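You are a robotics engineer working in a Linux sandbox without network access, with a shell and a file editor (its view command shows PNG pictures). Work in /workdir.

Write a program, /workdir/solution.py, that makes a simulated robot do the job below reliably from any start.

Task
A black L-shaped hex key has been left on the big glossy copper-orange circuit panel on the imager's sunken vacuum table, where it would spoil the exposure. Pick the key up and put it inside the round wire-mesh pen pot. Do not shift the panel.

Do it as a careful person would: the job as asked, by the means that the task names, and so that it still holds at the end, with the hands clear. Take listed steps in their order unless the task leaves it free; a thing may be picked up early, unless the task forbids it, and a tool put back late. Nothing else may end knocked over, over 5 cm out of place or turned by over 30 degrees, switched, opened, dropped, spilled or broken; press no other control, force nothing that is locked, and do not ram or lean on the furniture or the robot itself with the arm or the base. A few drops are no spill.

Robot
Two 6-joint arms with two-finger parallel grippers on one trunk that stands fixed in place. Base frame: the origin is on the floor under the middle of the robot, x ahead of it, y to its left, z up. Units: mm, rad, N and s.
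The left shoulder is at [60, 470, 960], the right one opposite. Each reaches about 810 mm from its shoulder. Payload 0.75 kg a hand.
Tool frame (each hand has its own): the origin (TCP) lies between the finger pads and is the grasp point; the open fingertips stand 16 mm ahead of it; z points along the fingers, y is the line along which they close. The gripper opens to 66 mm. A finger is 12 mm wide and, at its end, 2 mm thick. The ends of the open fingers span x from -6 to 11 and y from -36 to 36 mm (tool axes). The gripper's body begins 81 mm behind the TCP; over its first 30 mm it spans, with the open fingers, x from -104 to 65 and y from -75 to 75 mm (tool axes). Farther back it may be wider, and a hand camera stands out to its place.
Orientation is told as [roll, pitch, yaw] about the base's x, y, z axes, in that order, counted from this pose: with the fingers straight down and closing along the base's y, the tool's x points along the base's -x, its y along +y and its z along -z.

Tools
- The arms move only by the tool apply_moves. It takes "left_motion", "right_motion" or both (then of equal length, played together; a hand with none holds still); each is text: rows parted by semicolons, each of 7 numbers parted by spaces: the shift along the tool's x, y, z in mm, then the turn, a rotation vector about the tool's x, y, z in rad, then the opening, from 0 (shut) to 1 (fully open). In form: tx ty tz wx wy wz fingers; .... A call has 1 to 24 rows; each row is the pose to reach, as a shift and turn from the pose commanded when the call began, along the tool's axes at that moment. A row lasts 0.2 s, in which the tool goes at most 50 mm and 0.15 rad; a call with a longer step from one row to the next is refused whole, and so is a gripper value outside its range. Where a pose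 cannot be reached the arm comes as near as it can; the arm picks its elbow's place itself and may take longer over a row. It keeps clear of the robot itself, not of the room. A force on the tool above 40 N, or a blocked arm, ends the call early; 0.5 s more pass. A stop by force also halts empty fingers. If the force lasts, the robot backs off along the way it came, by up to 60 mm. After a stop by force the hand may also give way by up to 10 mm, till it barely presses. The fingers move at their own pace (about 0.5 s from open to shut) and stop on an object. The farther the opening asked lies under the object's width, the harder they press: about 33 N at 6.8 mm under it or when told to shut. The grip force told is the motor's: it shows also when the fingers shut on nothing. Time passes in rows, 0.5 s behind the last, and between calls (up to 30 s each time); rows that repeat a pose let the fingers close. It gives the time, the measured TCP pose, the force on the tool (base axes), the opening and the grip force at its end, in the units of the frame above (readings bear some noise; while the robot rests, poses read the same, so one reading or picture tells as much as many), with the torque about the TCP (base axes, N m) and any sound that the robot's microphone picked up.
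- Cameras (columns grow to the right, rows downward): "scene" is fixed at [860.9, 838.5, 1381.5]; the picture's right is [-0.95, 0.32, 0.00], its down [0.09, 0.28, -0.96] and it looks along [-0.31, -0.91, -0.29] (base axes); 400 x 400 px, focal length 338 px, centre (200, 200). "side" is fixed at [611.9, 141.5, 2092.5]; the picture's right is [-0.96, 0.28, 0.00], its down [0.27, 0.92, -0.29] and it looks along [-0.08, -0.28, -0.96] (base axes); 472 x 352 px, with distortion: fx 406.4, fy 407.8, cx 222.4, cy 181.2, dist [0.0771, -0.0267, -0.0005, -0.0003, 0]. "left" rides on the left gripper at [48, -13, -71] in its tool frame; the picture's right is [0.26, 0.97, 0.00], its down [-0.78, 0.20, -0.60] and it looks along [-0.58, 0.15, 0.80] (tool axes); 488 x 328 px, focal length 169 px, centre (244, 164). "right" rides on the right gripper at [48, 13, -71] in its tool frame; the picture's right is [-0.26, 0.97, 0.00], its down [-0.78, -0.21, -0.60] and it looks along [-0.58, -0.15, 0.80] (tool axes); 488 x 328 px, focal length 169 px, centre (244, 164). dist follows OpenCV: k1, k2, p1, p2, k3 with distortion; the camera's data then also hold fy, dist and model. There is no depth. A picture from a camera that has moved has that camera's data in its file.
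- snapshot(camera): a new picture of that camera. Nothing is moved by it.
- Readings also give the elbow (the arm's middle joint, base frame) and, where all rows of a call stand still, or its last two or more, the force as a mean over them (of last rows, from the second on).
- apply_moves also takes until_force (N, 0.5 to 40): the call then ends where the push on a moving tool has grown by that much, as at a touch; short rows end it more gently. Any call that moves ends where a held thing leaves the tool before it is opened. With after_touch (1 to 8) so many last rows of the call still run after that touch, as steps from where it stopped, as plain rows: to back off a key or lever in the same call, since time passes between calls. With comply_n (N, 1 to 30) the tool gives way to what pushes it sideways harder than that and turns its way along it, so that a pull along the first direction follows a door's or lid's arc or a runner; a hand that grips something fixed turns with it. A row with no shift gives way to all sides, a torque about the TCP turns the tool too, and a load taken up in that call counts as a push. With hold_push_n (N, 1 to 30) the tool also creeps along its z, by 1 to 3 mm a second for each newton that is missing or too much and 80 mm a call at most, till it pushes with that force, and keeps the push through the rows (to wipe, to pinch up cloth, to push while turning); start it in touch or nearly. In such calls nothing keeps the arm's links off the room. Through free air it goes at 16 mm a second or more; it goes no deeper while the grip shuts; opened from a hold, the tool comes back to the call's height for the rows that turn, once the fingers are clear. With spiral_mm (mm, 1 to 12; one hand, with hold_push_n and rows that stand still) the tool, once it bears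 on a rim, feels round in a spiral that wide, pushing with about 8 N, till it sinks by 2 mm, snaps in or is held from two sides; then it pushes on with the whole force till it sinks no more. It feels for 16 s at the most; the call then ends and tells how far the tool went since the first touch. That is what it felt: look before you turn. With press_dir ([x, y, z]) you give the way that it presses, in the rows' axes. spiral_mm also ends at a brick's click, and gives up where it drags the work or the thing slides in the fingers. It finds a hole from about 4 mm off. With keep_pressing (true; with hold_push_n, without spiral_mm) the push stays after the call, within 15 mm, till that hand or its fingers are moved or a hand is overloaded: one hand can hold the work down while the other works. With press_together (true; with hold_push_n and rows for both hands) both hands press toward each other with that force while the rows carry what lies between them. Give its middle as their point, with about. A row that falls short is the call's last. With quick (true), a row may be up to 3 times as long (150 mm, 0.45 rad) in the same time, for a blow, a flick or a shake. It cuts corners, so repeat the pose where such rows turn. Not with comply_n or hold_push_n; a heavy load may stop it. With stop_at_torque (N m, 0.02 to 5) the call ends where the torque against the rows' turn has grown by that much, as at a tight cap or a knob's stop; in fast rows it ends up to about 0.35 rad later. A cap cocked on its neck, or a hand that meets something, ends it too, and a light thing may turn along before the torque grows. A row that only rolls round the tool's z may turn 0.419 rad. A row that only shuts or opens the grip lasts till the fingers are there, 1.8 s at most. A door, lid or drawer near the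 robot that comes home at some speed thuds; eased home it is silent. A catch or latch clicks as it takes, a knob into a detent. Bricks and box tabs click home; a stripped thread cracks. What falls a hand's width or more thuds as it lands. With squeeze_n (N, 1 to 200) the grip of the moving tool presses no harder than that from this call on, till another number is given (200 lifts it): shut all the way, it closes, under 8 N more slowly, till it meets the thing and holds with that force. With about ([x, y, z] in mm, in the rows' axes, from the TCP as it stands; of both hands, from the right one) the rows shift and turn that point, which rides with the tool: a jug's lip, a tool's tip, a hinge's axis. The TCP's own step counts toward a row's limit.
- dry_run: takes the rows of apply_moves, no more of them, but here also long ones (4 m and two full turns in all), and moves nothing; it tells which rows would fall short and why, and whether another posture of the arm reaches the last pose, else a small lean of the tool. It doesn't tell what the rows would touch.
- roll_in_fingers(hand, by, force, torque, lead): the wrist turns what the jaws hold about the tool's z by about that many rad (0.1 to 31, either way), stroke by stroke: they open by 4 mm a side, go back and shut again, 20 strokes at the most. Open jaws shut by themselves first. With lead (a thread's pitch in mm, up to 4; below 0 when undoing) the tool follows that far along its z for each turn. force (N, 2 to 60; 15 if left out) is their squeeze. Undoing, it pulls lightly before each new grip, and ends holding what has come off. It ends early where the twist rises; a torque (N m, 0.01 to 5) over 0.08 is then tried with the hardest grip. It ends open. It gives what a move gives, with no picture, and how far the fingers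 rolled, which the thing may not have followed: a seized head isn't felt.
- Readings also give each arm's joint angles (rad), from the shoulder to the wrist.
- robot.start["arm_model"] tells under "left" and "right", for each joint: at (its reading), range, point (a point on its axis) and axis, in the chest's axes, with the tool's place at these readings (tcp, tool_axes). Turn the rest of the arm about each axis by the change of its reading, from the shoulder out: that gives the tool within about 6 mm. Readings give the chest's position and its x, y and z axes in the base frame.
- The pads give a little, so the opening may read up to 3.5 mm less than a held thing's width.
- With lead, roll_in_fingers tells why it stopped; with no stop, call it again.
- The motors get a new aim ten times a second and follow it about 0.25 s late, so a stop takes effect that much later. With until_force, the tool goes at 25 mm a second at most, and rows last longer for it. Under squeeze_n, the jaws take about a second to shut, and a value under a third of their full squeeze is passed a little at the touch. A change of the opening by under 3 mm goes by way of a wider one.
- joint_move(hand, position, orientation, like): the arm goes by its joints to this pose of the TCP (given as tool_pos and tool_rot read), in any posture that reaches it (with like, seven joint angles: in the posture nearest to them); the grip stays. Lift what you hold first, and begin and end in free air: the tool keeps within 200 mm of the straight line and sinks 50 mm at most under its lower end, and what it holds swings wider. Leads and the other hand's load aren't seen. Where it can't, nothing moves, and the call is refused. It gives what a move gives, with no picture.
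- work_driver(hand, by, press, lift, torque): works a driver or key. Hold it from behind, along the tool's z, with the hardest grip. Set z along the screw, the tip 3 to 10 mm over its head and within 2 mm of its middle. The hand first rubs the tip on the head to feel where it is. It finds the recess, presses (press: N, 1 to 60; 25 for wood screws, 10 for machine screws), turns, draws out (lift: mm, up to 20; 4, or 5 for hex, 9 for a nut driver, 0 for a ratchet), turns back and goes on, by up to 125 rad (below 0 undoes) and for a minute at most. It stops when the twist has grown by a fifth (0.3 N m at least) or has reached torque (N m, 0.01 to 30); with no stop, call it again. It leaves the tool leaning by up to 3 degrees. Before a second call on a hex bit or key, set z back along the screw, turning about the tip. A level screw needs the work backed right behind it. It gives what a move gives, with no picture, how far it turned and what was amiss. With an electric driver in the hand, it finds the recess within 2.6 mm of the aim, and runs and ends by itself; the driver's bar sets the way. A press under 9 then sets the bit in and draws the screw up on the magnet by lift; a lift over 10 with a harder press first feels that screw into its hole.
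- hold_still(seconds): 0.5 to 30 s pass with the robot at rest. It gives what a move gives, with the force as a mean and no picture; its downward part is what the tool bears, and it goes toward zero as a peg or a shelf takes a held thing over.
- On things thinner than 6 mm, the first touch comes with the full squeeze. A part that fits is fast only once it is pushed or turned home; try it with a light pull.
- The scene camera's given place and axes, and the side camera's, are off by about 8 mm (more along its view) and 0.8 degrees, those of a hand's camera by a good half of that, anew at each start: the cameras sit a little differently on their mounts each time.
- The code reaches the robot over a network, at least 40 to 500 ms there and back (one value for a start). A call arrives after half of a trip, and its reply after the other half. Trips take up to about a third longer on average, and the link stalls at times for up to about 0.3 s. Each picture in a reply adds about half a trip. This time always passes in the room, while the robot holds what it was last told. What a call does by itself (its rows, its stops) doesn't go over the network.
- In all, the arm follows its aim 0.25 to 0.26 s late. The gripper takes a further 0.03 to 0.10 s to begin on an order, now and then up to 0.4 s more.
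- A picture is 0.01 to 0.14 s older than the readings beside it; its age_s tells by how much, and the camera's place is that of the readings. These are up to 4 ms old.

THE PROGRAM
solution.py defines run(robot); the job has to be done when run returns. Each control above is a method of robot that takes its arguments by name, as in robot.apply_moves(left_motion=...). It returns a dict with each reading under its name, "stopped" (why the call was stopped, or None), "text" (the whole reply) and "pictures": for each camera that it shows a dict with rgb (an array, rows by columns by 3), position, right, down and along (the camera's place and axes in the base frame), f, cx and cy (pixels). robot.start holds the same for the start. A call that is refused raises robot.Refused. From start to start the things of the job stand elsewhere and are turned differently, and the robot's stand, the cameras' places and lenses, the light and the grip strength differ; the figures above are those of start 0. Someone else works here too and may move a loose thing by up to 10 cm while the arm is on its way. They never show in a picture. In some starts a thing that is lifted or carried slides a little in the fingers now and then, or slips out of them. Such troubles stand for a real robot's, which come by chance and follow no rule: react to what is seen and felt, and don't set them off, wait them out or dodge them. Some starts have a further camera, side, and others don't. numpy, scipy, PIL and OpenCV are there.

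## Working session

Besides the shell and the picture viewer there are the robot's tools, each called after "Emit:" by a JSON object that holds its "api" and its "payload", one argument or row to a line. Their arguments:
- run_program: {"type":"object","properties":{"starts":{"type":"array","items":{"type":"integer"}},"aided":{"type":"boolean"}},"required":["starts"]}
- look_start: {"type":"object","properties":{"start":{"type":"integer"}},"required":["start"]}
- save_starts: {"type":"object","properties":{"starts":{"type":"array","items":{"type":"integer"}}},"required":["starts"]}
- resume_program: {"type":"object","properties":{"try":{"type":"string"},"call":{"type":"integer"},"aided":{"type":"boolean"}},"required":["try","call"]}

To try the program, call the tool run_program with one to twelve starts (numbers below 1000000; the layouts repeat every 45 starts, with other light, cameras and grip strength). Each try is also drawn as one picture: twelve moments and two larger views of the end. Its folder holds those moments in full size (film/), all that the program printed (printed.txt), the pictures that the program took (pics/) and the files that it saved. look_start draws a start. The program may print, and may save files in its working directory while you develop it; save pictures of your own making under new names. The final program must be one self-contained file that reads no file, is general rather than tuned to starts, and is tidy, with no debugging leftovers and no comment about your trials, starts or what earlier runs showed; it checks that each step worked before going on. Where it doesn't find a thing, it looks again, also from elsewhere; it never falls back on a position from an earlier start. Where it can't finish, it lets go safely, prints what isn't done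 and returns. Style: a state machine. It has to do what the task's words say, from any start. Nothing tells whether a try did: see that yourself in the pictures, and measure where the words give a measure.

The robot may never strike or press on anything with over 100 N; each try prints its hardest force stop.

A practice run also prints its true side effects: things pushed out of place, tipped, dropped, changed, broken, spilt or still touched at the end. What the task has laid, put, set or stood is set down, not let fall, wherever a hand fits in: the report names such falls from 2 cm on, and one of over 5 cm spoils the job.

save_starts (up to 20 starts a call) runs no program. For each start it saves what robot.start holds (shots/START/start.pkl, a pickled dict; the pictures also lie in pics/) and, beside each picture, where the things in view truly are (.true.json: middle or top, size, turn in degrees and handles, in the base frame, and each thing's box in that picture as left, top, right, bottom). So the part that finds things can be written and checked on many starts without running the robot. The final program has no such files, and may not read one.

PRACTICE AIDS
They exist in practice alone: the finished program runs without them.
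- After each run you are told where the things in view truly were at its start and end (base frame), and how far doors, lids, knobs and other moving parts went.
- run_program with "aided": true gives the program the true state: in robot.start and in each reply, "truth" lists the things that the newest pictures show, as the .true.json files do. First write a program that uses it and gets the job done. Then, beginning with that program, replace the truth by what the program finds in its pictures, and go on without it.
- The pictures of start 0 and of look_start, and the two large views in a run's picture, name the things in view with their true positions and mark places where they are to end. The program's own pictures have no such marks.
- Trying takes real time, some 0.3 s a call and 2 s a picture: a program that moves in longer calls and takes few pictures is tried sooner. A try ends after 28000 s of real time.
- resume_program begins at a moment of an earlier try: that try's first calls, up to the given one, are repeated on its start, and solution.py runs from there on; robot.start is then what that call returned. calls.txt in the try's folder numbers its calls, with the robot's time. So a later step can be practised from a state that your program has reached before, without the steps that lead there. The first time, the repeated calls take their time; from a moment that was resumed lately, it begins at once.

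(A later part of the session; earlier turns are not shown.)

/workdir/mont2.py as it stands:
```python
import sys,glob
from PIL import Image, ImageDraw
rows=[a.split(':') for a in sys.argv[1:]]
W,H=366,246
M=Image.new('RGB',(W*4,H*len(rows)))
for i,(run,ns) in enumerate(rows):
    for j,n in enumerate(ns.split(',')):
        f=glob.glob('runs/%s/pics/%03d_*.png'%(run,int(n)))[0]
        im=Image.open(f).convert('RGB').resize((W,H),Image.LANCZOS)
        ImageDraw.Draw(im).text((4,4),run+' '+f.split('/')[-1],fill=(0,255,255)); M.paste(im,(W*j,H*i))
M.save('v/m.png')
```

```bash
cd /workdir && grep -n "def \|^class " solution.py | sed -n 1,200p; wc -l solution.py
```

```text
41:def unit(v):
45:def turn(rotvec):
49:def rotvec(matrix):
53:def heading(angle):
58:def sample(image, uv):
67:def climb(score, mean, spread, rounds=9, batch=900):
82:class View:
85:    def __init__(self, picture):
100:    def project(self, points):
112:    def rays(self, uv):
118:    def silhouette(self, solid):
127:    def hide(self, solid):
132:    def edge_planes(self):
145:def room_yaw(view):
154:def tilt_error(view, yaw, doubt):
181:def mount_from_fingertips(view):
209:def ground_grid(box, cell, z):
215:def box_around(point, reach):
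219:def peaks(score, count, spacing):
230:class Key:
246:    def astride(self):
250:    def flat(self):
254:    def long_way(self):
258:    def short_way(self):
263:    def middle(self):
266:    def points(self):
272:def outline_contrast(view, bend, long_way, short_way, blur):
278:    def contrast(points, way, mode):
295:    def along(way, start, stop, count):
308:def key_score(view, key):
322:def fit_key(view, guess, shift=5.0, height_doubt=4.0):
326:    def score(rows, blur):
341:def other_postures(view, key, counter):
343:    def resting(point, level):
366:def best_posture(view, key, counter):
373:def search_key(view, box, counter, fallen, count=5):
391:    def mean_along(start, stop):
402:        def ridge(start, stop, across):
423:def swung(load, angle):
429:def swing_in_fingers(view, load):
440:    def within(image):
443:    def around(image):
455:class Pot:
460:    def middle(self):
464:    def mouth(self):
467:    def gap(self, points):
473:def seen_mean(values, share=0.6):
478:def pot_contrast(view, bases, blur, count, share=0.6):
496:def pot_score(view, bases, blur=0.0, count=48):
512:def fit_pot(view, guess):
513:    def score(rows, blur):
522:def fit_rim(view, guess):
524:    def score(rows, blur):
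534:def search_pot(view, box, count=3):
542:def key_in_pot(view, pot):
557:def leaning(azimuth, lean):
562:class Blocked(Exception):
566:class Slipped(Exception):
570:class Arm:
573:    def __init__(self, robot, name):
591:    def read_pose(self):
596:    def tip(self):
601:    def axes(self):
605:    def aim(self):
609:    def width(self):
613:    def support(self):
616:    def joints(self, tcp, axes):
632:    def ease(self, tip, axes):
640:    def path(self, tip, axes, speed):
663:    def play(self, poses):
679:    def move(self, tip, axes=None, speed=30.0):
684:    def set_opening(self, width):
688:    def look(self, yaw):
711:    def calibrate_mount(self, picture):
733:def fingers(width):
743:class Counter:
747:    def __init__(self, views):
771:    def from_brink(self, points):
775:    def from_bed(self, points):
780:    def margin(self, points):
783:    def inland(self, points):
790:    def at_bed_frame(self, key):
796:    def level(self, points):
799:    def in_bed(self, key):
805:class Grasp:
815:    def leg(self, key):
818:    def gripped(self, key):
823:    def pose(self, key):
833:    def stations(self, key):
838:    def freedom(self, way, axes, pot):
844:    def comfort(self, key, pot, counter):
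858:def upright_grasps(arm):
863:def lifting_grasps(arms, key):
872:def relay_places(key, taker, pot, counter):
894:def plan_relay(grasps, key, taker, pot, counter):
896:    def awkwardness(grasp):
926:def stand_offset(axes, load, shortfall):
937:def over_mouth(axes, load, pot, height):
943:def sighting_place(arm, axes, load, pot):
950:def low_way(arm, load, tip, axes, pot, counter):
967:def carrying_way(arm, load, tip, axes, pot, counter):
969:    def bearing(point):
989:def plan_insertion(arm, load, shortfall, pot, counter):
1019:def viewing_pose(arm, point, swing, steep):
1033:def way_up(arm, tip, axes, height):
1043:def likeliest_places(sightings):
1061:class GiveUp(Exception):
1065:def apart(one, other):
1069:class Job:
1072:    def __init__(self, robot):
1091:    def holder(self):
1095:    def load(self):
1098:    def nearest_arm(self, point):
1103:    def travel(self, arm, tip, axes, width=FULL_WIDTH):
1111:    def fly(arm, tip, axes, width=FULL_WIDTH):
1121:    def park(self, arm):
1127:    def settle(arm, tip, axes, rounds=2):
1136:    def rise(arm, height):
1145:    def lower(arm, tip, doubt):
1168:    def touch_down(self, arm, tip, doubt):
1176:    def close_in(arm, pressing):
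1186:    def set_down(self, laid):
1200:    def return_key(self):
1207:    def look_at(self, point, swing, steep):
1216:    def places_to_look(self, lead, search):
1233:    def seek(self, lead, search, earlier=()):
1251:    def keys_in(self, view, box):
1254:    def refit_key(self, view, shift):
1266:    def key_has_moved(self, key):
1271:    def survey(self):
1281:    def find_pot(self):
1291:    def find_key(self):
1299:    def choose_grasp(self):
1314:    def approach(self):
1335:    def pinch(self):
1363:    def lay_down(self):
1374:    def plan_for_pot(self):
1386:    def after_miss(self, retry):
1391:    def carry_to_pot(self):
1397:    def sight_pot(self):
1411:    def sight_load(self):
1425:    def stand_in_pot(self):
1446:    def check(self):
1459:    def put_back(self):
1465:    def recover(self):
1481:    def count_setback(self, reason, weight=1):
1486:    def work(self):
1502:    def clear_hands(self):
1510:def run(robot):
1520 solution.py
```

View /workdir/v/m.png

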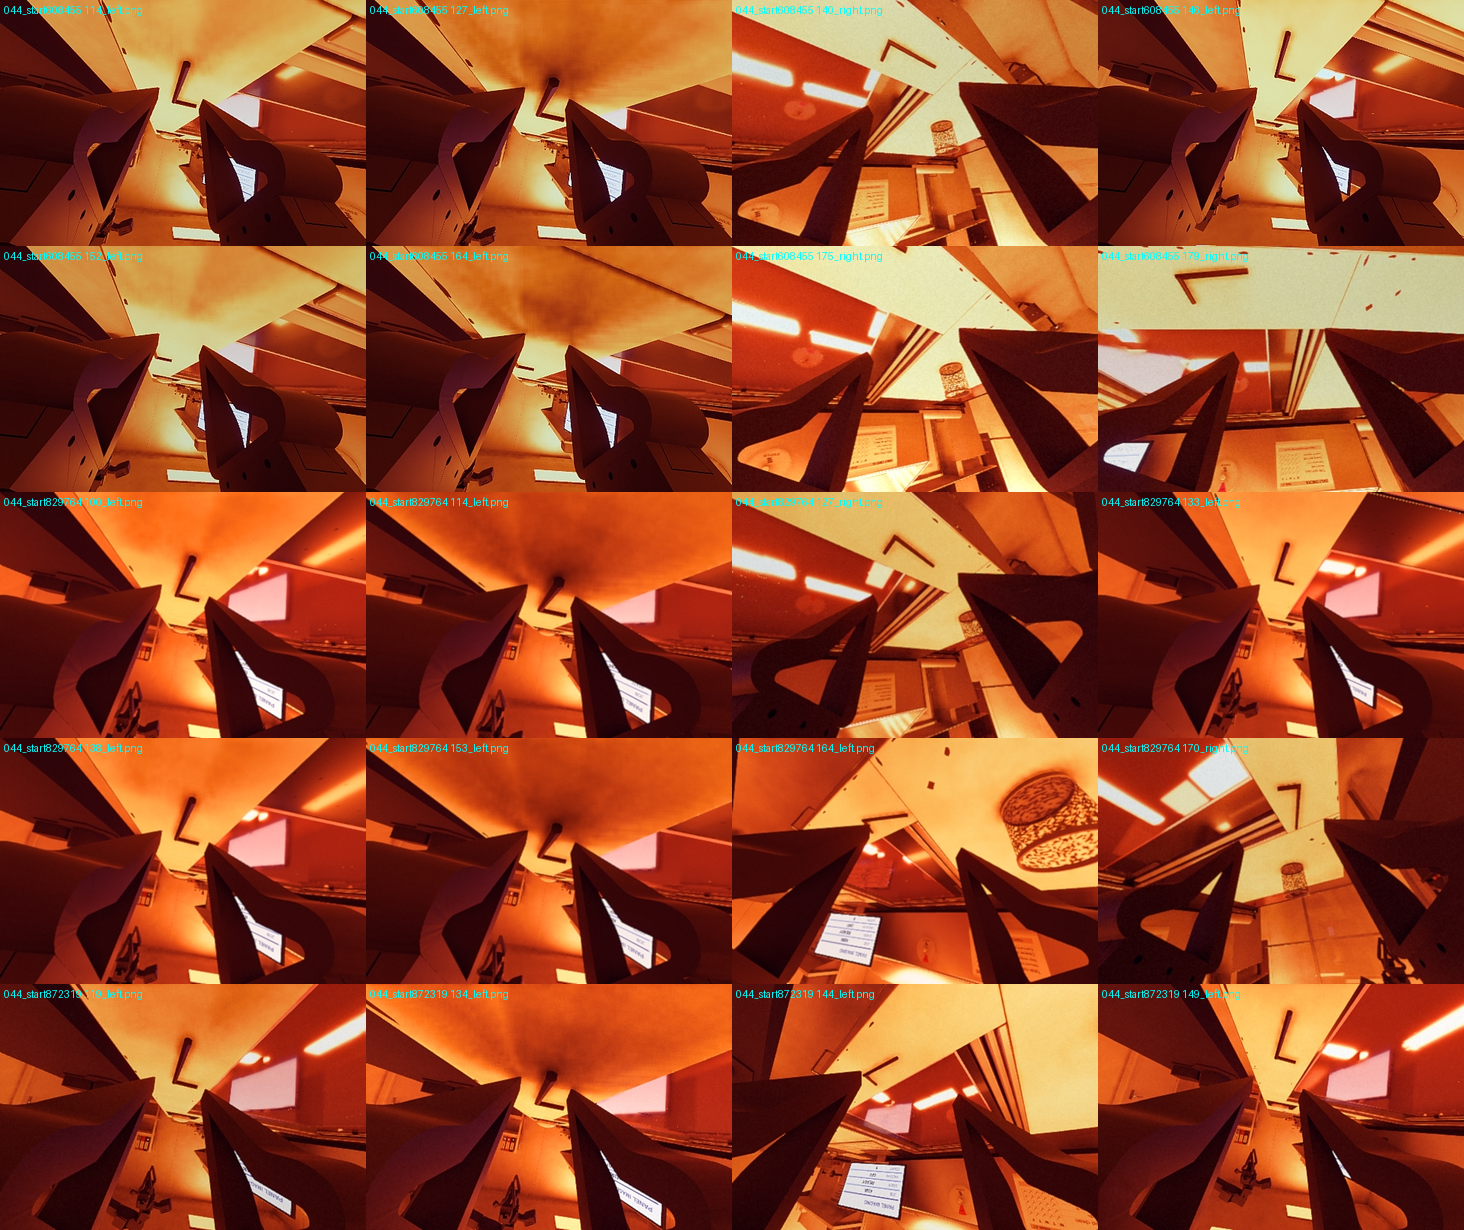

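```bash
cd /workdir && sed -n 1,40p solution.py; sed -n 1058,1520p solution.py
```

```text
"""Moves the hex key from the circuit panel into the mesh pen pot.

The key is longer than the pot is wide, and often no single arm reaches both. So one
hand lifts the key off the panel and lays it on the counter; the hand nearer to the pot
takes it by the end of its long leg, turns it upright and stands it in the pot.

Units are mm, rad, N and s, in the robot's base frame.
"""
from copy import copy
from dataclasses import dataclass, replace

import cv2
import numpy as np
from scipy.ndimage import gaussian_filter1d
from scipy.optimize import least_squares
from scipy.spatial.transform import Rotation, Slerp

UP = np.array([0.0, 0.0, 1.0])
HANDS = ("left", "right")

# The station and its things. Heights are first guesses that sight and touch correct.
PANEL_Z, COUNTER_Z = 874.0, 900.0
KEY_LONG, KEY_SHORT, KEY_RADIUS = 92.8, 34.8, 3.2      # legs from the bend's middle
UPRIGHT_GRIP = KEY_LONG - 15                           # where the key is held for the pot
POT_RADIUS, POT_HEIGHT, POT_FLOOR = 39.0, 97.0, 3.0
WORKSPACE = (180.0, 900.0, -620.0, 620.0)              # x from, x to, y from, y to
REACHABLE = (220.0, 830.0, -500.0, 530.0)
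SURE, SEEN, FAINT = 0.6, 0.42, 0.28                    # scores of a fit, for key and pot alike

# The gripper, in tool axes. TIP lies between the fingertips' corners on the camera's side.
TIP = np.array([9.0, 0.0, 16.0])
FULL_WIDTH = 66.0
FINGER = np.array([[9, 0, 16], [-3, 0, 16], [9, 2, 16], [-3, 2, 16],
                   [16, 0, -50], [-11, 0, -50], [16, 36, -50], [-11, 36, -50]], float)
CARRIAGE = np.array([[x, y, z] for x in (-40, 16) for y in (0, 40) for z in (-40, -81)], float)
BODY = np.array([[x, y, z] for x in (-104, -50, 10, 65) for y in (-75, -25, 25, 75)
                 for z in (-81, -111)]
                + [[x, y, z] for x in (-45, 45) for y in (-45, 45) for z in (-155, -200, -240)], float)


MAX_STEPS, MAX_SETBACKS = 80, 8


class GiveUp(Exception):
    """The job cannot be finished."""


def apart(one, other):
    return np.linalg.norm((one.middle - other.middle)[:2])


class Job:
    """The state machine. Each state does one step, checks it and returns the next state."""

    def __init__(self, robot):
        self.robot = robot
        self.arms = [Arm(robot, name) for name in HANDS]
        self.fixed_cameras = [name for name in robot.start["pictures"] if name not in HANDS]
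        self.yaw = room_yaw(View(robot.start["pictures"]["scene"]))
        self.overviews = []
        self.counter = self.pot = self.key = None
        self.lead = None                # where to look for the key first
        self.fallen = False             # whether it may have come to rest other than flat
        self.confirmed = False          # whether a new search found it where it had seemed lost
        self.grasp = self.laid = None   # the planned grasp, and where it will lay the key
        self.gripped = None             # the key's points, from the fingertips in tool axes
        self.swing = 0.0                # how far it has since swung in the fingers
        self.insertion = self.sighting = None
        self.shortfall = 0.0            # by which the hand cannot reach down to the pot's floor
        self.missed_pot = False         # whether the pot has been missed with this grip
        self.setbacks, self.trouble = 0, None

    @property
    def holder(self):
        return next((arm for arm in self.arms if arm.holding), None)

    @property
    def load(self):
        return swung(self.gripped, self.swing)

    def nearest_arm(self, point):
        return min(self.arms, key=lambda arm: np.linalg.norm(arm.shoulder - point))

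    # ---- moving

    def travel(self, arm, tip, axes, width=FULL_WIDTH):
        """Takes a hand to a pose, with the other one out of its way."""
        for other in self.arms:
            if other is not arm:
                self.park(other)
        self.fly(arm, np.array(tip, float), axes, width)

    @staticmethod
    def fly(arm, tip, axes, width=FULL_WIDTH):
        """Takes a hand to a pose, over everything on the station. Empty fingers open to width."""
        for place in way_up(arm, arm.aim, arm.tilt @ arm.aim_axes, SAFE_Z + KEY_LONG * arm.holding):
            arm.move(place, None, 22)
        if not arm.holding:
            arm.opening = width / FULL_WIDTH
        way = way_up(arm, tip, axes, SAFE_Z)[::-1] + [tip]
        for place in way:
            arm.move(place, axes, 40 if place is way[0] and not arm.holding else 22)

    def park(self, arm):
        home = arm.shoulder + [240, 0, 200]
        if np.linalg.norm(arm.aim - home) > 40:
            self.fly(arm, home, leaning(0, 0))

    @staticmethod
    def settle(arm, tip, axes, rounds=2):
        """Moves until the fingertips themselves, not only their aim, are over the place."""
        arm.move(tip, axes, 15)
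        for _ in range(rounds):
            miss = (tip - arm.tip) * [1, 1, 0]
            if np.linalg.norm(miss) > 2:
                arm.move(arm.aim + miss.clip(-8, 8), None, 10)

    @staticmethod
    def rise(arm, height):
        """Raises the fingertips to a height; the soft arm hangs well under a rising aim."""
        for extra in (15, 3, 3):
            if arm.tip[2] < height - 4:
                goal = arm.aim[2] + height - arm.tip[2] + extra
                for place in way_up(arm, arm.aim, arm.tilt @ arm.aim_axes, goal):
                    arm.move(place, None, 10)

    @staticmethod
    def lower(arm, tip, doubt):
        """Lowers the fingertips to the place and by doubt farther. If something bears the hand
        on the way, it takes the weight off and gives the aim at which it pressed; else None.

        The joints' friction also stalls the hand for a step or two, but without the force
        growing; a held key may give way without stalling it.
        """
        drift = (arm.aim - arm.tip).clip(-4, 4) * [1, 1, 0]
        arm.move(tip + drift + UP * 12, None, 8)
        heights, free = [np.inf] * 3 + [arm.tip[2]], [arm.support]
        while arm.aim[2] > tip[2] - doubt - 25 and heights[-1] > tip[2] - doubt:
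            miss = ((tip - arm.tip) * [0.5, 0.5, 0]).clip(-1.5, 1.5) * (heights[-1] > tip[2] + 8)
            arm.move(arm.aim + miss - UP * 2.5, None, 5)
            heights.append(arm.tip[2])
            if heights[-2] - heights[-1] > 1.5:
                free.append(arm.support)
            stalled = len(free) > 1 and heights[-3] - heights[-1] < 1
            if arm.support - np.median(free) > (2.7 if stalled else 4) or heights[-5] - heights[-1] < 0.8:
                pressing = arm.aim
                arm.move(pressing + UP * 0.9 * max(heights[-1] - pressing[2], 5), None, 5)
                return pressing
        return None

    def touch_down(self, arm, tip, doubt):
        """Lowers the hand onto a surface that has to be there."""
        pressing = self.lower(arm, tip, doubt)
        if pressing is None:
            raise Blocked("nothing bears the hand where a surface should be")
        return pressing

    @staticmethod
    def close_in(arm, pressing):
        """Brings resting fingers up to the key just off the panel, so as not to drag that."""
        rest, resting = arm.tip, arm.aim
        while arm.tip[2] < rest[2] + 0.5 and arm.aim[2] < resting[2] + 30:
            drift = ((rest - arm.tip) * [0.5, 0.5, 0]).clip(-1.5, 1.5)
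            arm.move(arm.aim + drift + UP * 2, None, 5)
        arm.set_opening(SNUG_WIDTH)
        arm.move(pressing + UP * 2, None, 4)
        arm.move(resting, None, 5)

    def set_down(self, laid):
        """Lays the held key flat on the surface, lets go and lifts the hand."""
        arm = self.holder
        tip, axes = self.grasp.pose(laid)
        hanging = KEY_SHORT * np.sin(self.key.droop - laid.droop)
        self.rise(arm, CARRY_Z + hanging)
        arm.move(np.r_[tip[:2], arm.aim[2]], axes, 15)
        arm.look(self.yaw)
        arm.move(np.r_[tip[:2], CARRY_Z + hanging], axes, 12)
        self.touch_down(arm, tip + UP * hanging, 16 + hanging)
        arm.holding, self.key, self.lead = False, laid, laid.middle
        arm.set_opening(20)
        self.rise(arm, CARRY_Z)

    def return_key(self):
        tip, axes = self.grasp.pose(self.key)
        self.fly(self.holder, np.r_[tip[:2], CARRY_Z], axes)
        self.set_down(self.key)

    # ---- looking

    def look_at(self, point, swing, steep):
        """A hand camera's view of the point, or None where no hand gets to see it."""
        arm = self.holder or self.nearest_arm(point)
        pose = viewing_pose(arm, point, swing, steep)
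        if pose is None:
            return None
        self.travel(arm, *pose)
        return arm.look(self.yaw)

    def places_to_look(self, lead, search):
        """The last known place, then what the wide views suggest, then the whole workspace.

        Likely places are looked at twice: aslant, then steeply, which sees behind edges.
        A view shows much beyond its place but little short of it.
        """
        if lead is not None:
            yield from ((lead, False), (lead, True), (lead - [80, 0, 0], True))
        views = [View(self.robot.snapshot(camera=name)["pictures"][name]) for name in self.fixed_cameras]
        views += self.overviews * (lead is None)
        likely = list(likeliest_places([thing for view in views for thing in search(view, REACHABLE)]))
        scan = list(ground_grid(REACHABLE, 170, COUNTER_Z)[1:, 1:].reshape(-1, 3) - [85, 85, 0])
        middle = lead if lead is not None else likely[0] if likely else scan[0]
        scan.sort(key=lambda point: np.linalg.norm(point - middle))
        yield from ((point, steep) for steep in (False, True) for point in likely[:3])
        yield from ((point, True) for point in scan)

    def seek(self, lead, search, earlier=()):
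        """Looks at one place after another until a find is clear, in one view or in several."""
        earlier = list(earlier)
        for point, steep in self.places_to_look(lead, search):
            for swing in (0.0, 0.5, -0.3):
                view = self.look_at(point, swing - 0.5 * steep, steep)
                finds = search(view, box_around(point, 160)) if view else []
                finds = [find for find in finds if find.score > FAINT]
                for find in finds:
                    backing = sum(other.score - FAINT for other in earlier if apart(find, other) < 20)
                    if find.score + backing > SURE:
                        return find
                earlier += finds
                if not finds or finds[0].score < SEEN:
                    break
                point = finds[0].middle
        return None

    def keys_in(self, view, box):
        return search_key(view, box, self.counter, self.fallen)

    def refit_key(self, view, shift):
        """The key in a new view: where it was, unless it shows better somewhere near."""
        key = fit_key(view, self.key, shift, 7.0)
        if self.fallen and not key.astride:
            key = best_posture(view, key, self.counter)
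        if key.score < SEEN:
            for other in self.keys_in(view, box_around(key.middle, 160))[:1]:
                lost, elsewhere = key.score < FAINT, apart(other, key) > 20
                if other.score > SEEN and lost and not elsewhere or other.score > SURE and elsewhere:
                    return other
        return key

    def key_has_moved(self, key):
        return key.side != self.key.side or np.abs(key.points() - self.key.points()).max() > 22

    # ---- states

    def survey(self):
        """Each hand's camera looks over its half of the station."""
        self.overviews = []
        for arm in self.arms:
            for x, z, lean in ((300, 1150, 0), (460, 1130, 18)):
                self.travel(arm, [x, arm.sign * 190, z], leaning(0, np.radians(lean)))
                self.overviews.append(arm.look(self.yaw))
        self.counter = Counter(self.overviews)
        return self.find_pot

    def find_pot(self):
        """Finds the pot, or makes sure that it still stands where it was."""
        pot = self.seek(self.pot and self.pot.middle, search_pot, [self.pot] if self.pot else [])
        if pot is None:
            raise GiveUp("the pen pot was not found")
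        self.pot = pot
        if self.holder:
            return self.sight_pot
        return self.choose_grasp if self.key else self.find_key

    def find_key(self):
        key = self.seek(self.lead, self.keys_in)
        if key is None:
            raise GiveUp("the hex key was not found")
        self.confirmed = self.key is not None and not self.key_has_moved(key)
        self.key, self.lead = key, key.middle
        return self.choose_grasp

    def choose_grasp(self):
        """Takes the key for the pot if it lies right for that; else plans to lay it so."""
        taker, self.insertion = self.nearest_arm(self.pot.base), None
        if self.counter.margin(self.key.middle) > 0 and not self.key.astride:
            for self.grasp in upright_grasps(taker):
                if self.grasp.comfort(self.key, self.pot, self.counter) > 0.15:
                    return self.approach
        grasps = lifting_grasps(self.arms, self.key)
        for next_hand in (taker, None):
            plan = plan_relay(grasps, self.key, next_hand, self.pot, self.counter)
            if plan is not None:
                self.grasp, self.laid = plan
                return self.approach
        raise Blocked("no hand can take the key where it lies")

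    def approach(self):
        """Steers the open fingers in by sight."""
        grasp, arm = self.grasp, self.grasp.arm
        self.travel(arm, grasp.stations(self.key)[0], grasp.pose(self.key)[1], GRASP_WIDTH)
        for step, shift in enumerate((8, 3, 3)):
            if step:
                self.settle(arm, grasp.stations(self.key)[1], grasp.pose(self.key)[1], 1)
            key = self.refit_key(arm.look(self.yaw), shift)
            moved = self.key_has_moved(key)
            if key.score < (SEEN if moved else FAINT):
                if not self.confirmed:
                    return self.find_key
                if moved:
                    continue
            self.key, self.lead = key, key.middle
            if moved:
                return self.choose_grasp
            if not key.gauged:
                self.key = replace(key, level=key.bend[2] - KEY_RADIUS, gauged=True)
        return self.pinch

    def pinch(self):
        """Sets the fingertips on the surface on both sides of the key and closes them."""
        grasp, arm = self.grasp, self.grasp.arm
        tip, axes = grasp.pose(self.key)
        self.settle(arm, np.r_[tip[:2], arm.aim[2] - 8], axes, 1)
        pressing = self.touch_down(arm, tip, 14)
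        misjudged = arm.tip[2] - tip[2] - KEY_RADIUS
        if abs(misjudged) > 8:
            bend = self.key.bend + UP * misjudged
            self.key = replace(self.key, bend=bend, level=bend[2] - KEY_RADIUS)
            return self.approach
        key = self.refit_key(arm.look(self.yaw), 2)
        if key.score > SEEN and self.key_has_moved(key):
            self.key, self.lead = key, key.middle
            self.rise(arm, CARRY_Z)
            return self.choose_grasp
        if self.counter.in_bed(self.key):
            self.close_in(arm, pressing)
        arm.set_opening(0)
        if not EMPTY_WIDTH < arm.width < 3 * KEY_RADIUS:
            raise Blocked("the fingers did not close on the key")
        self.key, self.grasp = grasp.gripped(self.key), replace(grasp, skew=0.0)
        self.gripped, self.swing = (self.key.points() - tip) @ axes, 0.0
        arm.holding, self.fallen = True, not self.key.flat
        self.confirmed = self.missed_pot = False
        self.rise(arm, CARRY_Z)
        return self.carry_to_pot if grasp.upright else self.lay_down

    def lay_down(self):
        """Lays the key on the counter and checks that it lies there."""
        arm = self.holder
        self.set_down(self.laid)
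        arm.move(self.grasp.stations(self.key)[0], None, 20)
        key = self.refit_key(arm.look(self.yaw), 6)
        if key.score < SEEN:
            return self.find_key
        self.key, self.lead = key, key.middle
        return self.find_pot

    def plan_for_pot(self):
        """Plans the way into the pot, and gives the pose from which to sight it.

        Only where the pot is too far for the fingers to dip into it is the key let go early.
        """
        for self.shortfall in (0.0, 15.0, 27.0):
            self.insertion = plan_insertion(self.holder, self.load, self.shortfall, self.pot, self.counter)
            if self.insertion is not None:
                above = self.insertion[0]
                return sighting_place(self.holder, above, self.load, self.pot), above
        raise GiveUp("the hand cannot reach into the pot")

    def after_miss(self, retry):
        """The pot is tried for twice with one grip; then the key is gripped afresh."""
        missed_before, self.missed_pot = self.missed_pot, True
        return self.put_back if missed_before else retry

    def carry_to_pot(self):
        """Turns the key upright and brings it to just short of the pot."""
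        arm = self.holder
        arm.play(carrying_way(arm, self.load, *self.plan_for_pot(), self.pot, self.counter))
        return self.sight_pot

    def sight_pot(self):
        """Measures the pot from the hand that holds the key."""
        arm = self.holder
        place, axes = self.plan_for_pot()
        self.rise(arm, place[2] - 10)
        arm.move(np.r_[place[:2], max(place[2], arm.aim[2])], axes, 15)
        self.sighting = arm.look(self.yaw)
        found = search_pot(self.sighting, box_around(self.pot.base, 130))
        if not found or found[0].score < FAINT:
            return self.after_miss(self.find_pot)
        moved = apart(found[0], self.pot) > 25
        self.pot = found[0]
        return self.sight_pot if moved else self.sight_load

    def sight_load(self):
        """Brings the key over the pot and checks that it hangs as the plan takes it to."""
        arm, above = self.holder, self.insertion[0]
        self.settle(arm, np.r_[over_mouth(above, self.load, self.pot, 0)[:2], arm.aim[2]], above, 0)
        view = arm.look(self.yaw)
        view.position, view.axes = arm.mount - TIP, arm.camera_axes
        view.green = np.maximum(view.green, self.sighting.green)    # dark only what rides along
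        view.red = np.maximum(view.red, self.sighting.red)
        swing = swing_in_fingers(view, self.gripped)
        if abs(swing - self.swing) < 0.12:
            return self.stand_in_pot
        self.swing = swing
        return self.sight_pot

    def stand_in_pot(self):
        """Lowers the key's short leg through the mouth to the floor, and lets go."""
        arm, pot = self.holder, self.pot
        above, inside = self.insertion
        likely = swung(self.gripped, max(self.swing, 0.1))      # a slight swing does not show
        self.settle(arm, over_mouth(above, likely, pot, 20), above)
        self.settle(arm, over_mouth(above, likely, pot, -15), above, 1)
        self.settle(arm, pot.base + stand_offset(inside, self.load, self.shortfall)[0] + UP * 30, inside, 1)
        pot = fit_rim(arm.look(self.yaw), pot)
        if pot.score < RIM_SEEN:
            return self.after_miss(self.sight_pot)
        place = pot.base + stand_offset(arm.axes, self.load, self.shortfall)[0]
        if self.shortfall:
            self.lower(arm, place, 0)
        else:
            self.touch_down(arm, place, 20)
        arm.holding, self.lead, self.fallen = False, pot.base, True
        arm.set_opening(RELEASE_WIDTH)
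        self.rise(arm, pot.mouth[2] + 50)
        return self.check

    def check(self):
        """Looks down into the pot for the key."""
        arm, above = self.grasp.arm, self.insertion[0]
        over_pot = over_mouth(above, self.load, self.pot, 10)
        for place in (over_pot, (over_pot + sighting_place(arm, above, self.load, self.pot)) / 2):
            self.travel(arm, place, above)
            view = arm.look(self.yaw)
            for pot in search_pot(view, box_around(self.pot.base, 130))[:1]:
                shows = pot.score > FAINT or apart(pot, self.pot) < 20
                if shows and key_in_pot(view, pot) > KEY_AREA:
                    return None
        return self.find_key

    def put_back(self):
        """Lays the key where it was taken, to be gripped afresh."""
        self.return_key()
        self.count_setback("the key missed the pot's mouth", 4)
        return self.find_pot

    def recover(self):
        """After a slip or a blocked move: frees the hands and takes the job up again."""
        for arm in self.arms:
            if not arm.holding and arm.opening * FULL_WIDTH < RELEASE_WIDTH:
                arm.set_opening(max(arm.width + 6, RELEASE_WIDTH))
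            self.rise(arm, CARRY_Z)
        self.count_setback(self.trouble)
        if self.holder:
            return self.sight_pot if self.grasp.upright else self.lay_down
        if self.pot is None:
            return self.survey
        by_pot = self.insertion is not None and self.pot.gap(self.lead[None]) < 60
        return self.check if by_pot else self.find_key

    # ---- running

    def count_setback(self, reason, weight=1):
        self.setbacks += weight
        if self.setbacks > MAX_SETBACKS:
            raise GiveUp(reason)

    def work(self):
        state = self.survey
        for _ in range(MAX_STEPS):
            try:
                state = state()
            except Slipped:
                if self.holder:
                    self.lead = np.r_[self.holder.tip[:2], COUNTER_Z]
                    self.holder.holding, self.fallen = False, True
                state, self.trouble = self.recover, "the key keeps slipping from the fingers"
            except (Blocked, self.robot.Refused) as trouble:
                state, self.trouble = self.recover, str(trouble)
            if state is None:
                return
        raise GiveUp("the key would not go into the pot")

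    def clear_hands(self):
        """Puts a key that is still held back where it was taken, and parks both arms."""
        if self.holder:
            self.return_key()
        for arm in self.arms:
            self.park(arm)


def run(robot):
    job = Job(robot)
    try:
        job.work()
        print("The hex key stands in the pen pot.")
    except GiveUp as reason:
        print("Not done: the hex key is not in the pen pot; %s." % reason)
    try:
        job.clear_hands()
    except (Blocked, Slipped, robot.Refused) as trouble:
        print("Not done: the arms are not parked. %s" % trouble)
```

```bash
cd /workdir && python3 mont2.py 044_start608455:146,149,152,179 044_start539871:99,102,109,115 044_start745102:36,39,47,52 044_start872319:37,41,50,58 044_start996533:39,43,49,53
python3 - <<'E'
import re,glob
for s in ('608455','829764','872319','183547'):
    r='runs/044_start'+s
    L=[l.split() for l in open(r+'/calls.txt') if l.strip() and l.split()[0].isdigit()]
    snaps=[i for i,l in enumerate(L) if l[3]=='snapshot']
    pics=[p.split('/')[-1][:-4] for p in sorted(glob.glob(r+'/pics/*.png')) if not p.split('/')[-1].startswith('000')]
    print(s,len(snaps),len(pics))
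    for k,(i,p) in enumerate(zip(snaps,pics)):
        if int(p[:3])>105:
            j=snaps[k+1] if k+1<len(snaps) else len(L)
            print('  ',p,'call',L[i][0],[round(float(L[m][1])-float(L[m-1][1]),1) for m in range(i+1,j)])
E
```

```text
608455 37 37
   109_left call 90 [1.9, 0.8]
   112_left call 93 [1.1]
   114_left call 95 [1.2, 0.9, 1.5, 0.9, 0.8, 0.9, 0.8, 0.9, 0.9, 1.1]
   127_left call 106 [1.7, 1.9, 1.0, 1.2, 1.5, 1.8, 1.5, 4.7, 2.8, 1.1]
   140_right call 117 [2.9, 3.0, 5.1, 1.8]
   146_left call 122 [2.0, 0.8]
   149_left call 125 [2.6, 0.9]
   152_left call 128 [2.8, 1.1, 0.9, 0.9, 0.8, 0.9, 0.9, 0.9, 0.8, 1.1]
   164_left call 139 [3.4, 1.9, 1.8, 1.1, 2.1, 4.8, 3.0, 1.0]
   175_right call 148 [2.9, 2.3, 1.1]
   179_right call 152 [3.0, 3.0, 4.9, 1.5, 1.4]
   186_left call 158 [2.0, 0.9]
   190_left call 161 [1.2]
   192_left call 163 [1.3, 0.9, 1.6, 0.9, 0.8, 0.9, 0.9, 0.9, 0.8, 1.1]
   203_left call 174 [1.7, 1.9, 5.7, 4.8, 1.7, 0.9]
   212_left call 181 [3.2]
   214_left call 183 [1.6, 0.8, 1.5, 0.9, 1.6]
   220_left call 189 [1.8, 0.9, 0.9, 0.9, 0.8, 0.9, 0.9, 0.8, 0.9, 0.9, 0.9, 1.4, 1.5, 2.6, 1.1, 1.6]
   239_left call 206 [5.8, 1.5]
829764 36 36
   114_left call 95 [1.9, 2.0, 1.2, 1.7, 1.6, 1.8, 5.3, 3.1, 1.2]
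   127_right call 105 [3.3, 3.1, 5.2, 2.0]
   133_left call 110 [2.4, 1.1]
   136_left call 113 [1.5]
   138_left call 115 [1.7, 1.0, 1.6, 1.0, 1.1, 1.0, 1.1, 1.1, 1.0, 1.1, 1.0, 1.6]
   153_left call 128 [2.1, 2.0, 1.2, 3.6, 1.7, 1.6, 1.7, 4.3, 1.3]
   164_left call 138 [3.0, 3.2, 4.2, 1.2]
   170_right call 143 [2.9, 4.3, 5.4, 2.0]
   176_left call 148 [2.3, 1.1]
   180_left call 151 [1.5, 1.0]
   183_left call 154 [1.7, 1.0, 1.7, 1.0, 1.0, 1.1, 1.0, 1.0, 1.0, 1.2]
   195_left call 165 [2.0, 2.0, 1.3, 5.7, 2.7, 1.7, 1.0]
   204_left call 173 [2.7]
   206_left call 175 [2.0, 1.0, 1.7, 1.0, 1.8]
   212_left call 181 [2.1, 1.0, 1.0, 1.1, 1.0, 1.0, 1.0, 1.1, 1.2, 1.7, 2.6, 1.2, 1.1, 1.5, 1.0]
   230_left call 197 [1.7, 5.8, 3.0]
872319 34 34
   109_left call 91 [1.4, 3.8, 1.9]
   114_left call 95 [1.8, 0.9]
   117_left call 98 [1.1]
   119_left call 100 [1.2, 0.9, 1.4, 0.9, 0.8, 0.8, 0.9, 0.8, 0.8, 0.9, 0.8, 1.0]
   134_left call 113 [1.7, 1.9, 0.8, 2.1, 1.8, 2.3, 3.0, 1.1]
   144_left call 122 [2.9, 2.7, 1.8]
   149_left call 126 [2.0, 0.8]
   152_left call 129 [1.1]
   154_left call 131 [1.3, 0.8, 1.5, 0.8, 0.8, 0.9, 0.8, 0.9, 0.8, 0.8, 1.1]
   167_left call 143 [1.7, 1.8, 1.1, 5.6, 1.4, 1.6, 1.0]
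   177_left call 151 [2.4]
   179_left call 153 [1.5, 1.5, 1.6, 0.9]
   184_left call 158 [1.7, 0.9, 0.8, 0.8, 0.9, 0.8, 1.9, 2.4, 1.0, 1.4, 0.8]
   197_left call 170 [1.2, 5.4, 1.5]
183547 25 25
   118_left call 99 [2.1, 2.1, 1.1, 5.7, 1.6, 1.2, 1.1]
   128_left call 107 [2.6]
   130_left call 109 [1.6, 0.9, 1.5, 0.9, 1.7, 0.9]
   138_left call 116 [2.1, 0.8, 0.9, 0.9, 1.5, 2.4, 2.1, 1.1, 1.4]
   150_left call 126 [4.1]
```

View /workdir/v/m.png

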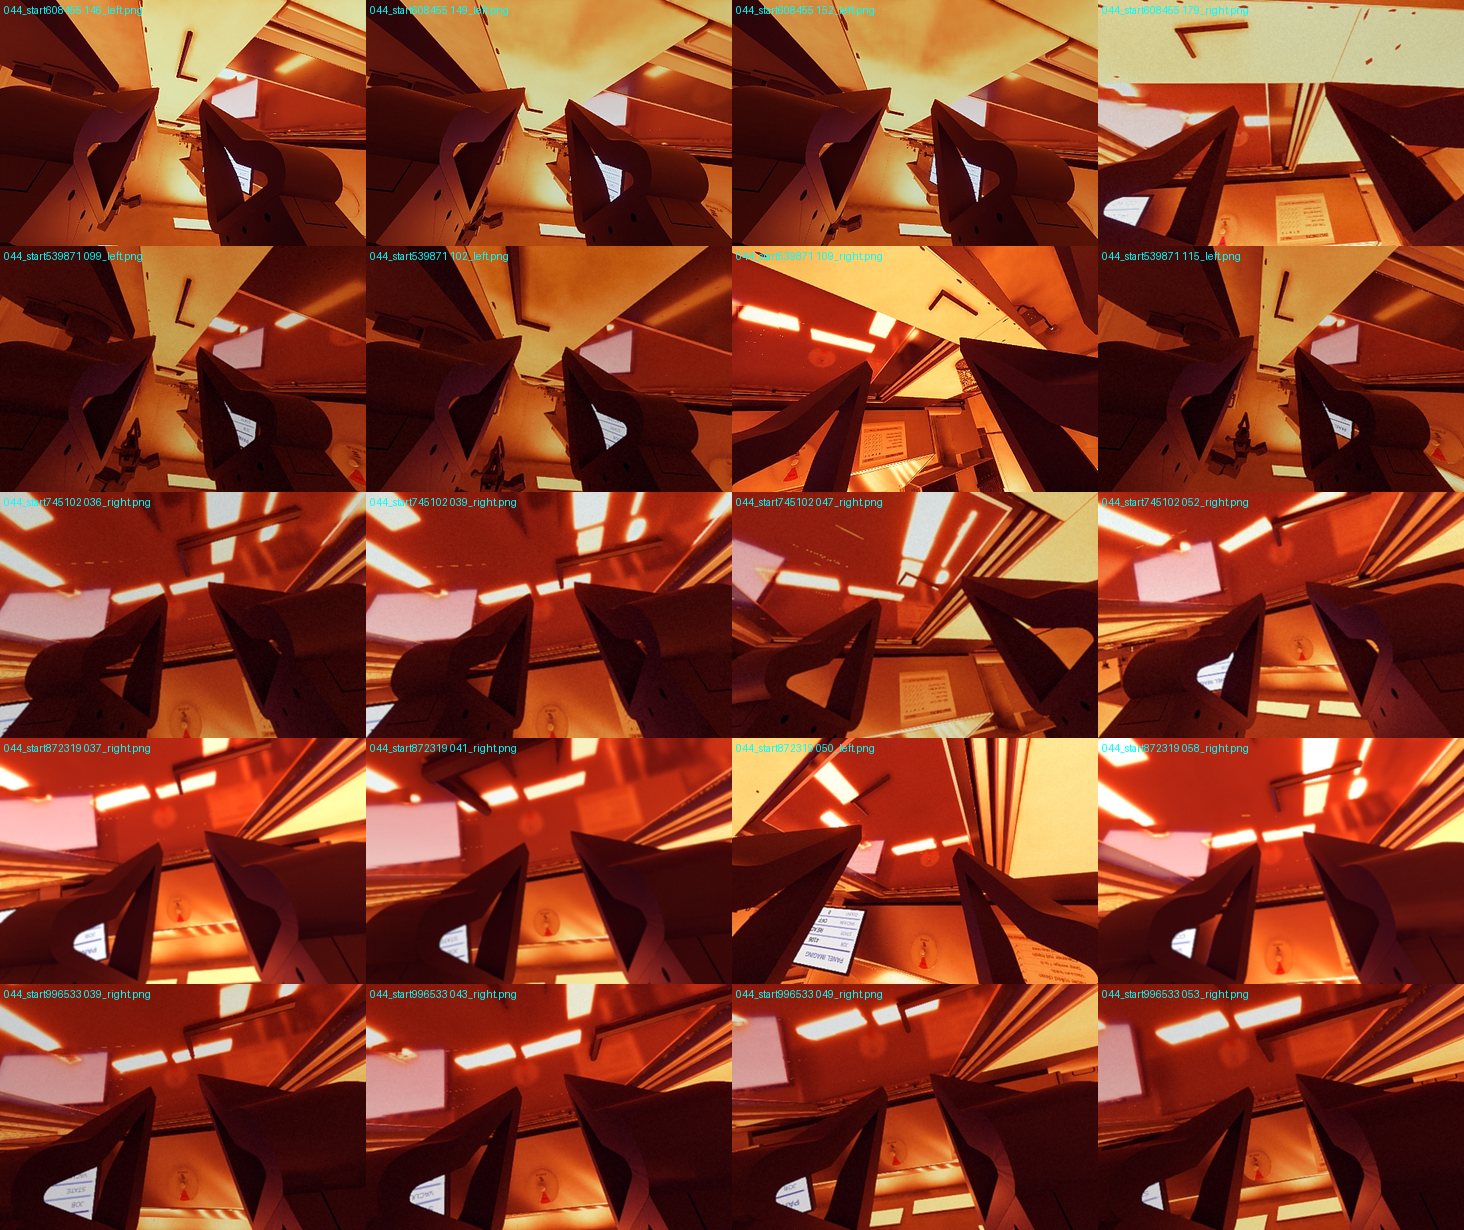

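```bash
cd /workdir && cmp solution.py runs/044_start996533/solution.py && echo "identical to the tested program" && python3 -m py_compile solution.py && grep -nE "open\(|pickle|truth|np\.load|imread|imwrite" solution.py; grep -h . runs/044_*/printed.txt | sort | uniq -c
```

```text
identical to the tested program
     12 The hex key stands in the pen pot.
```

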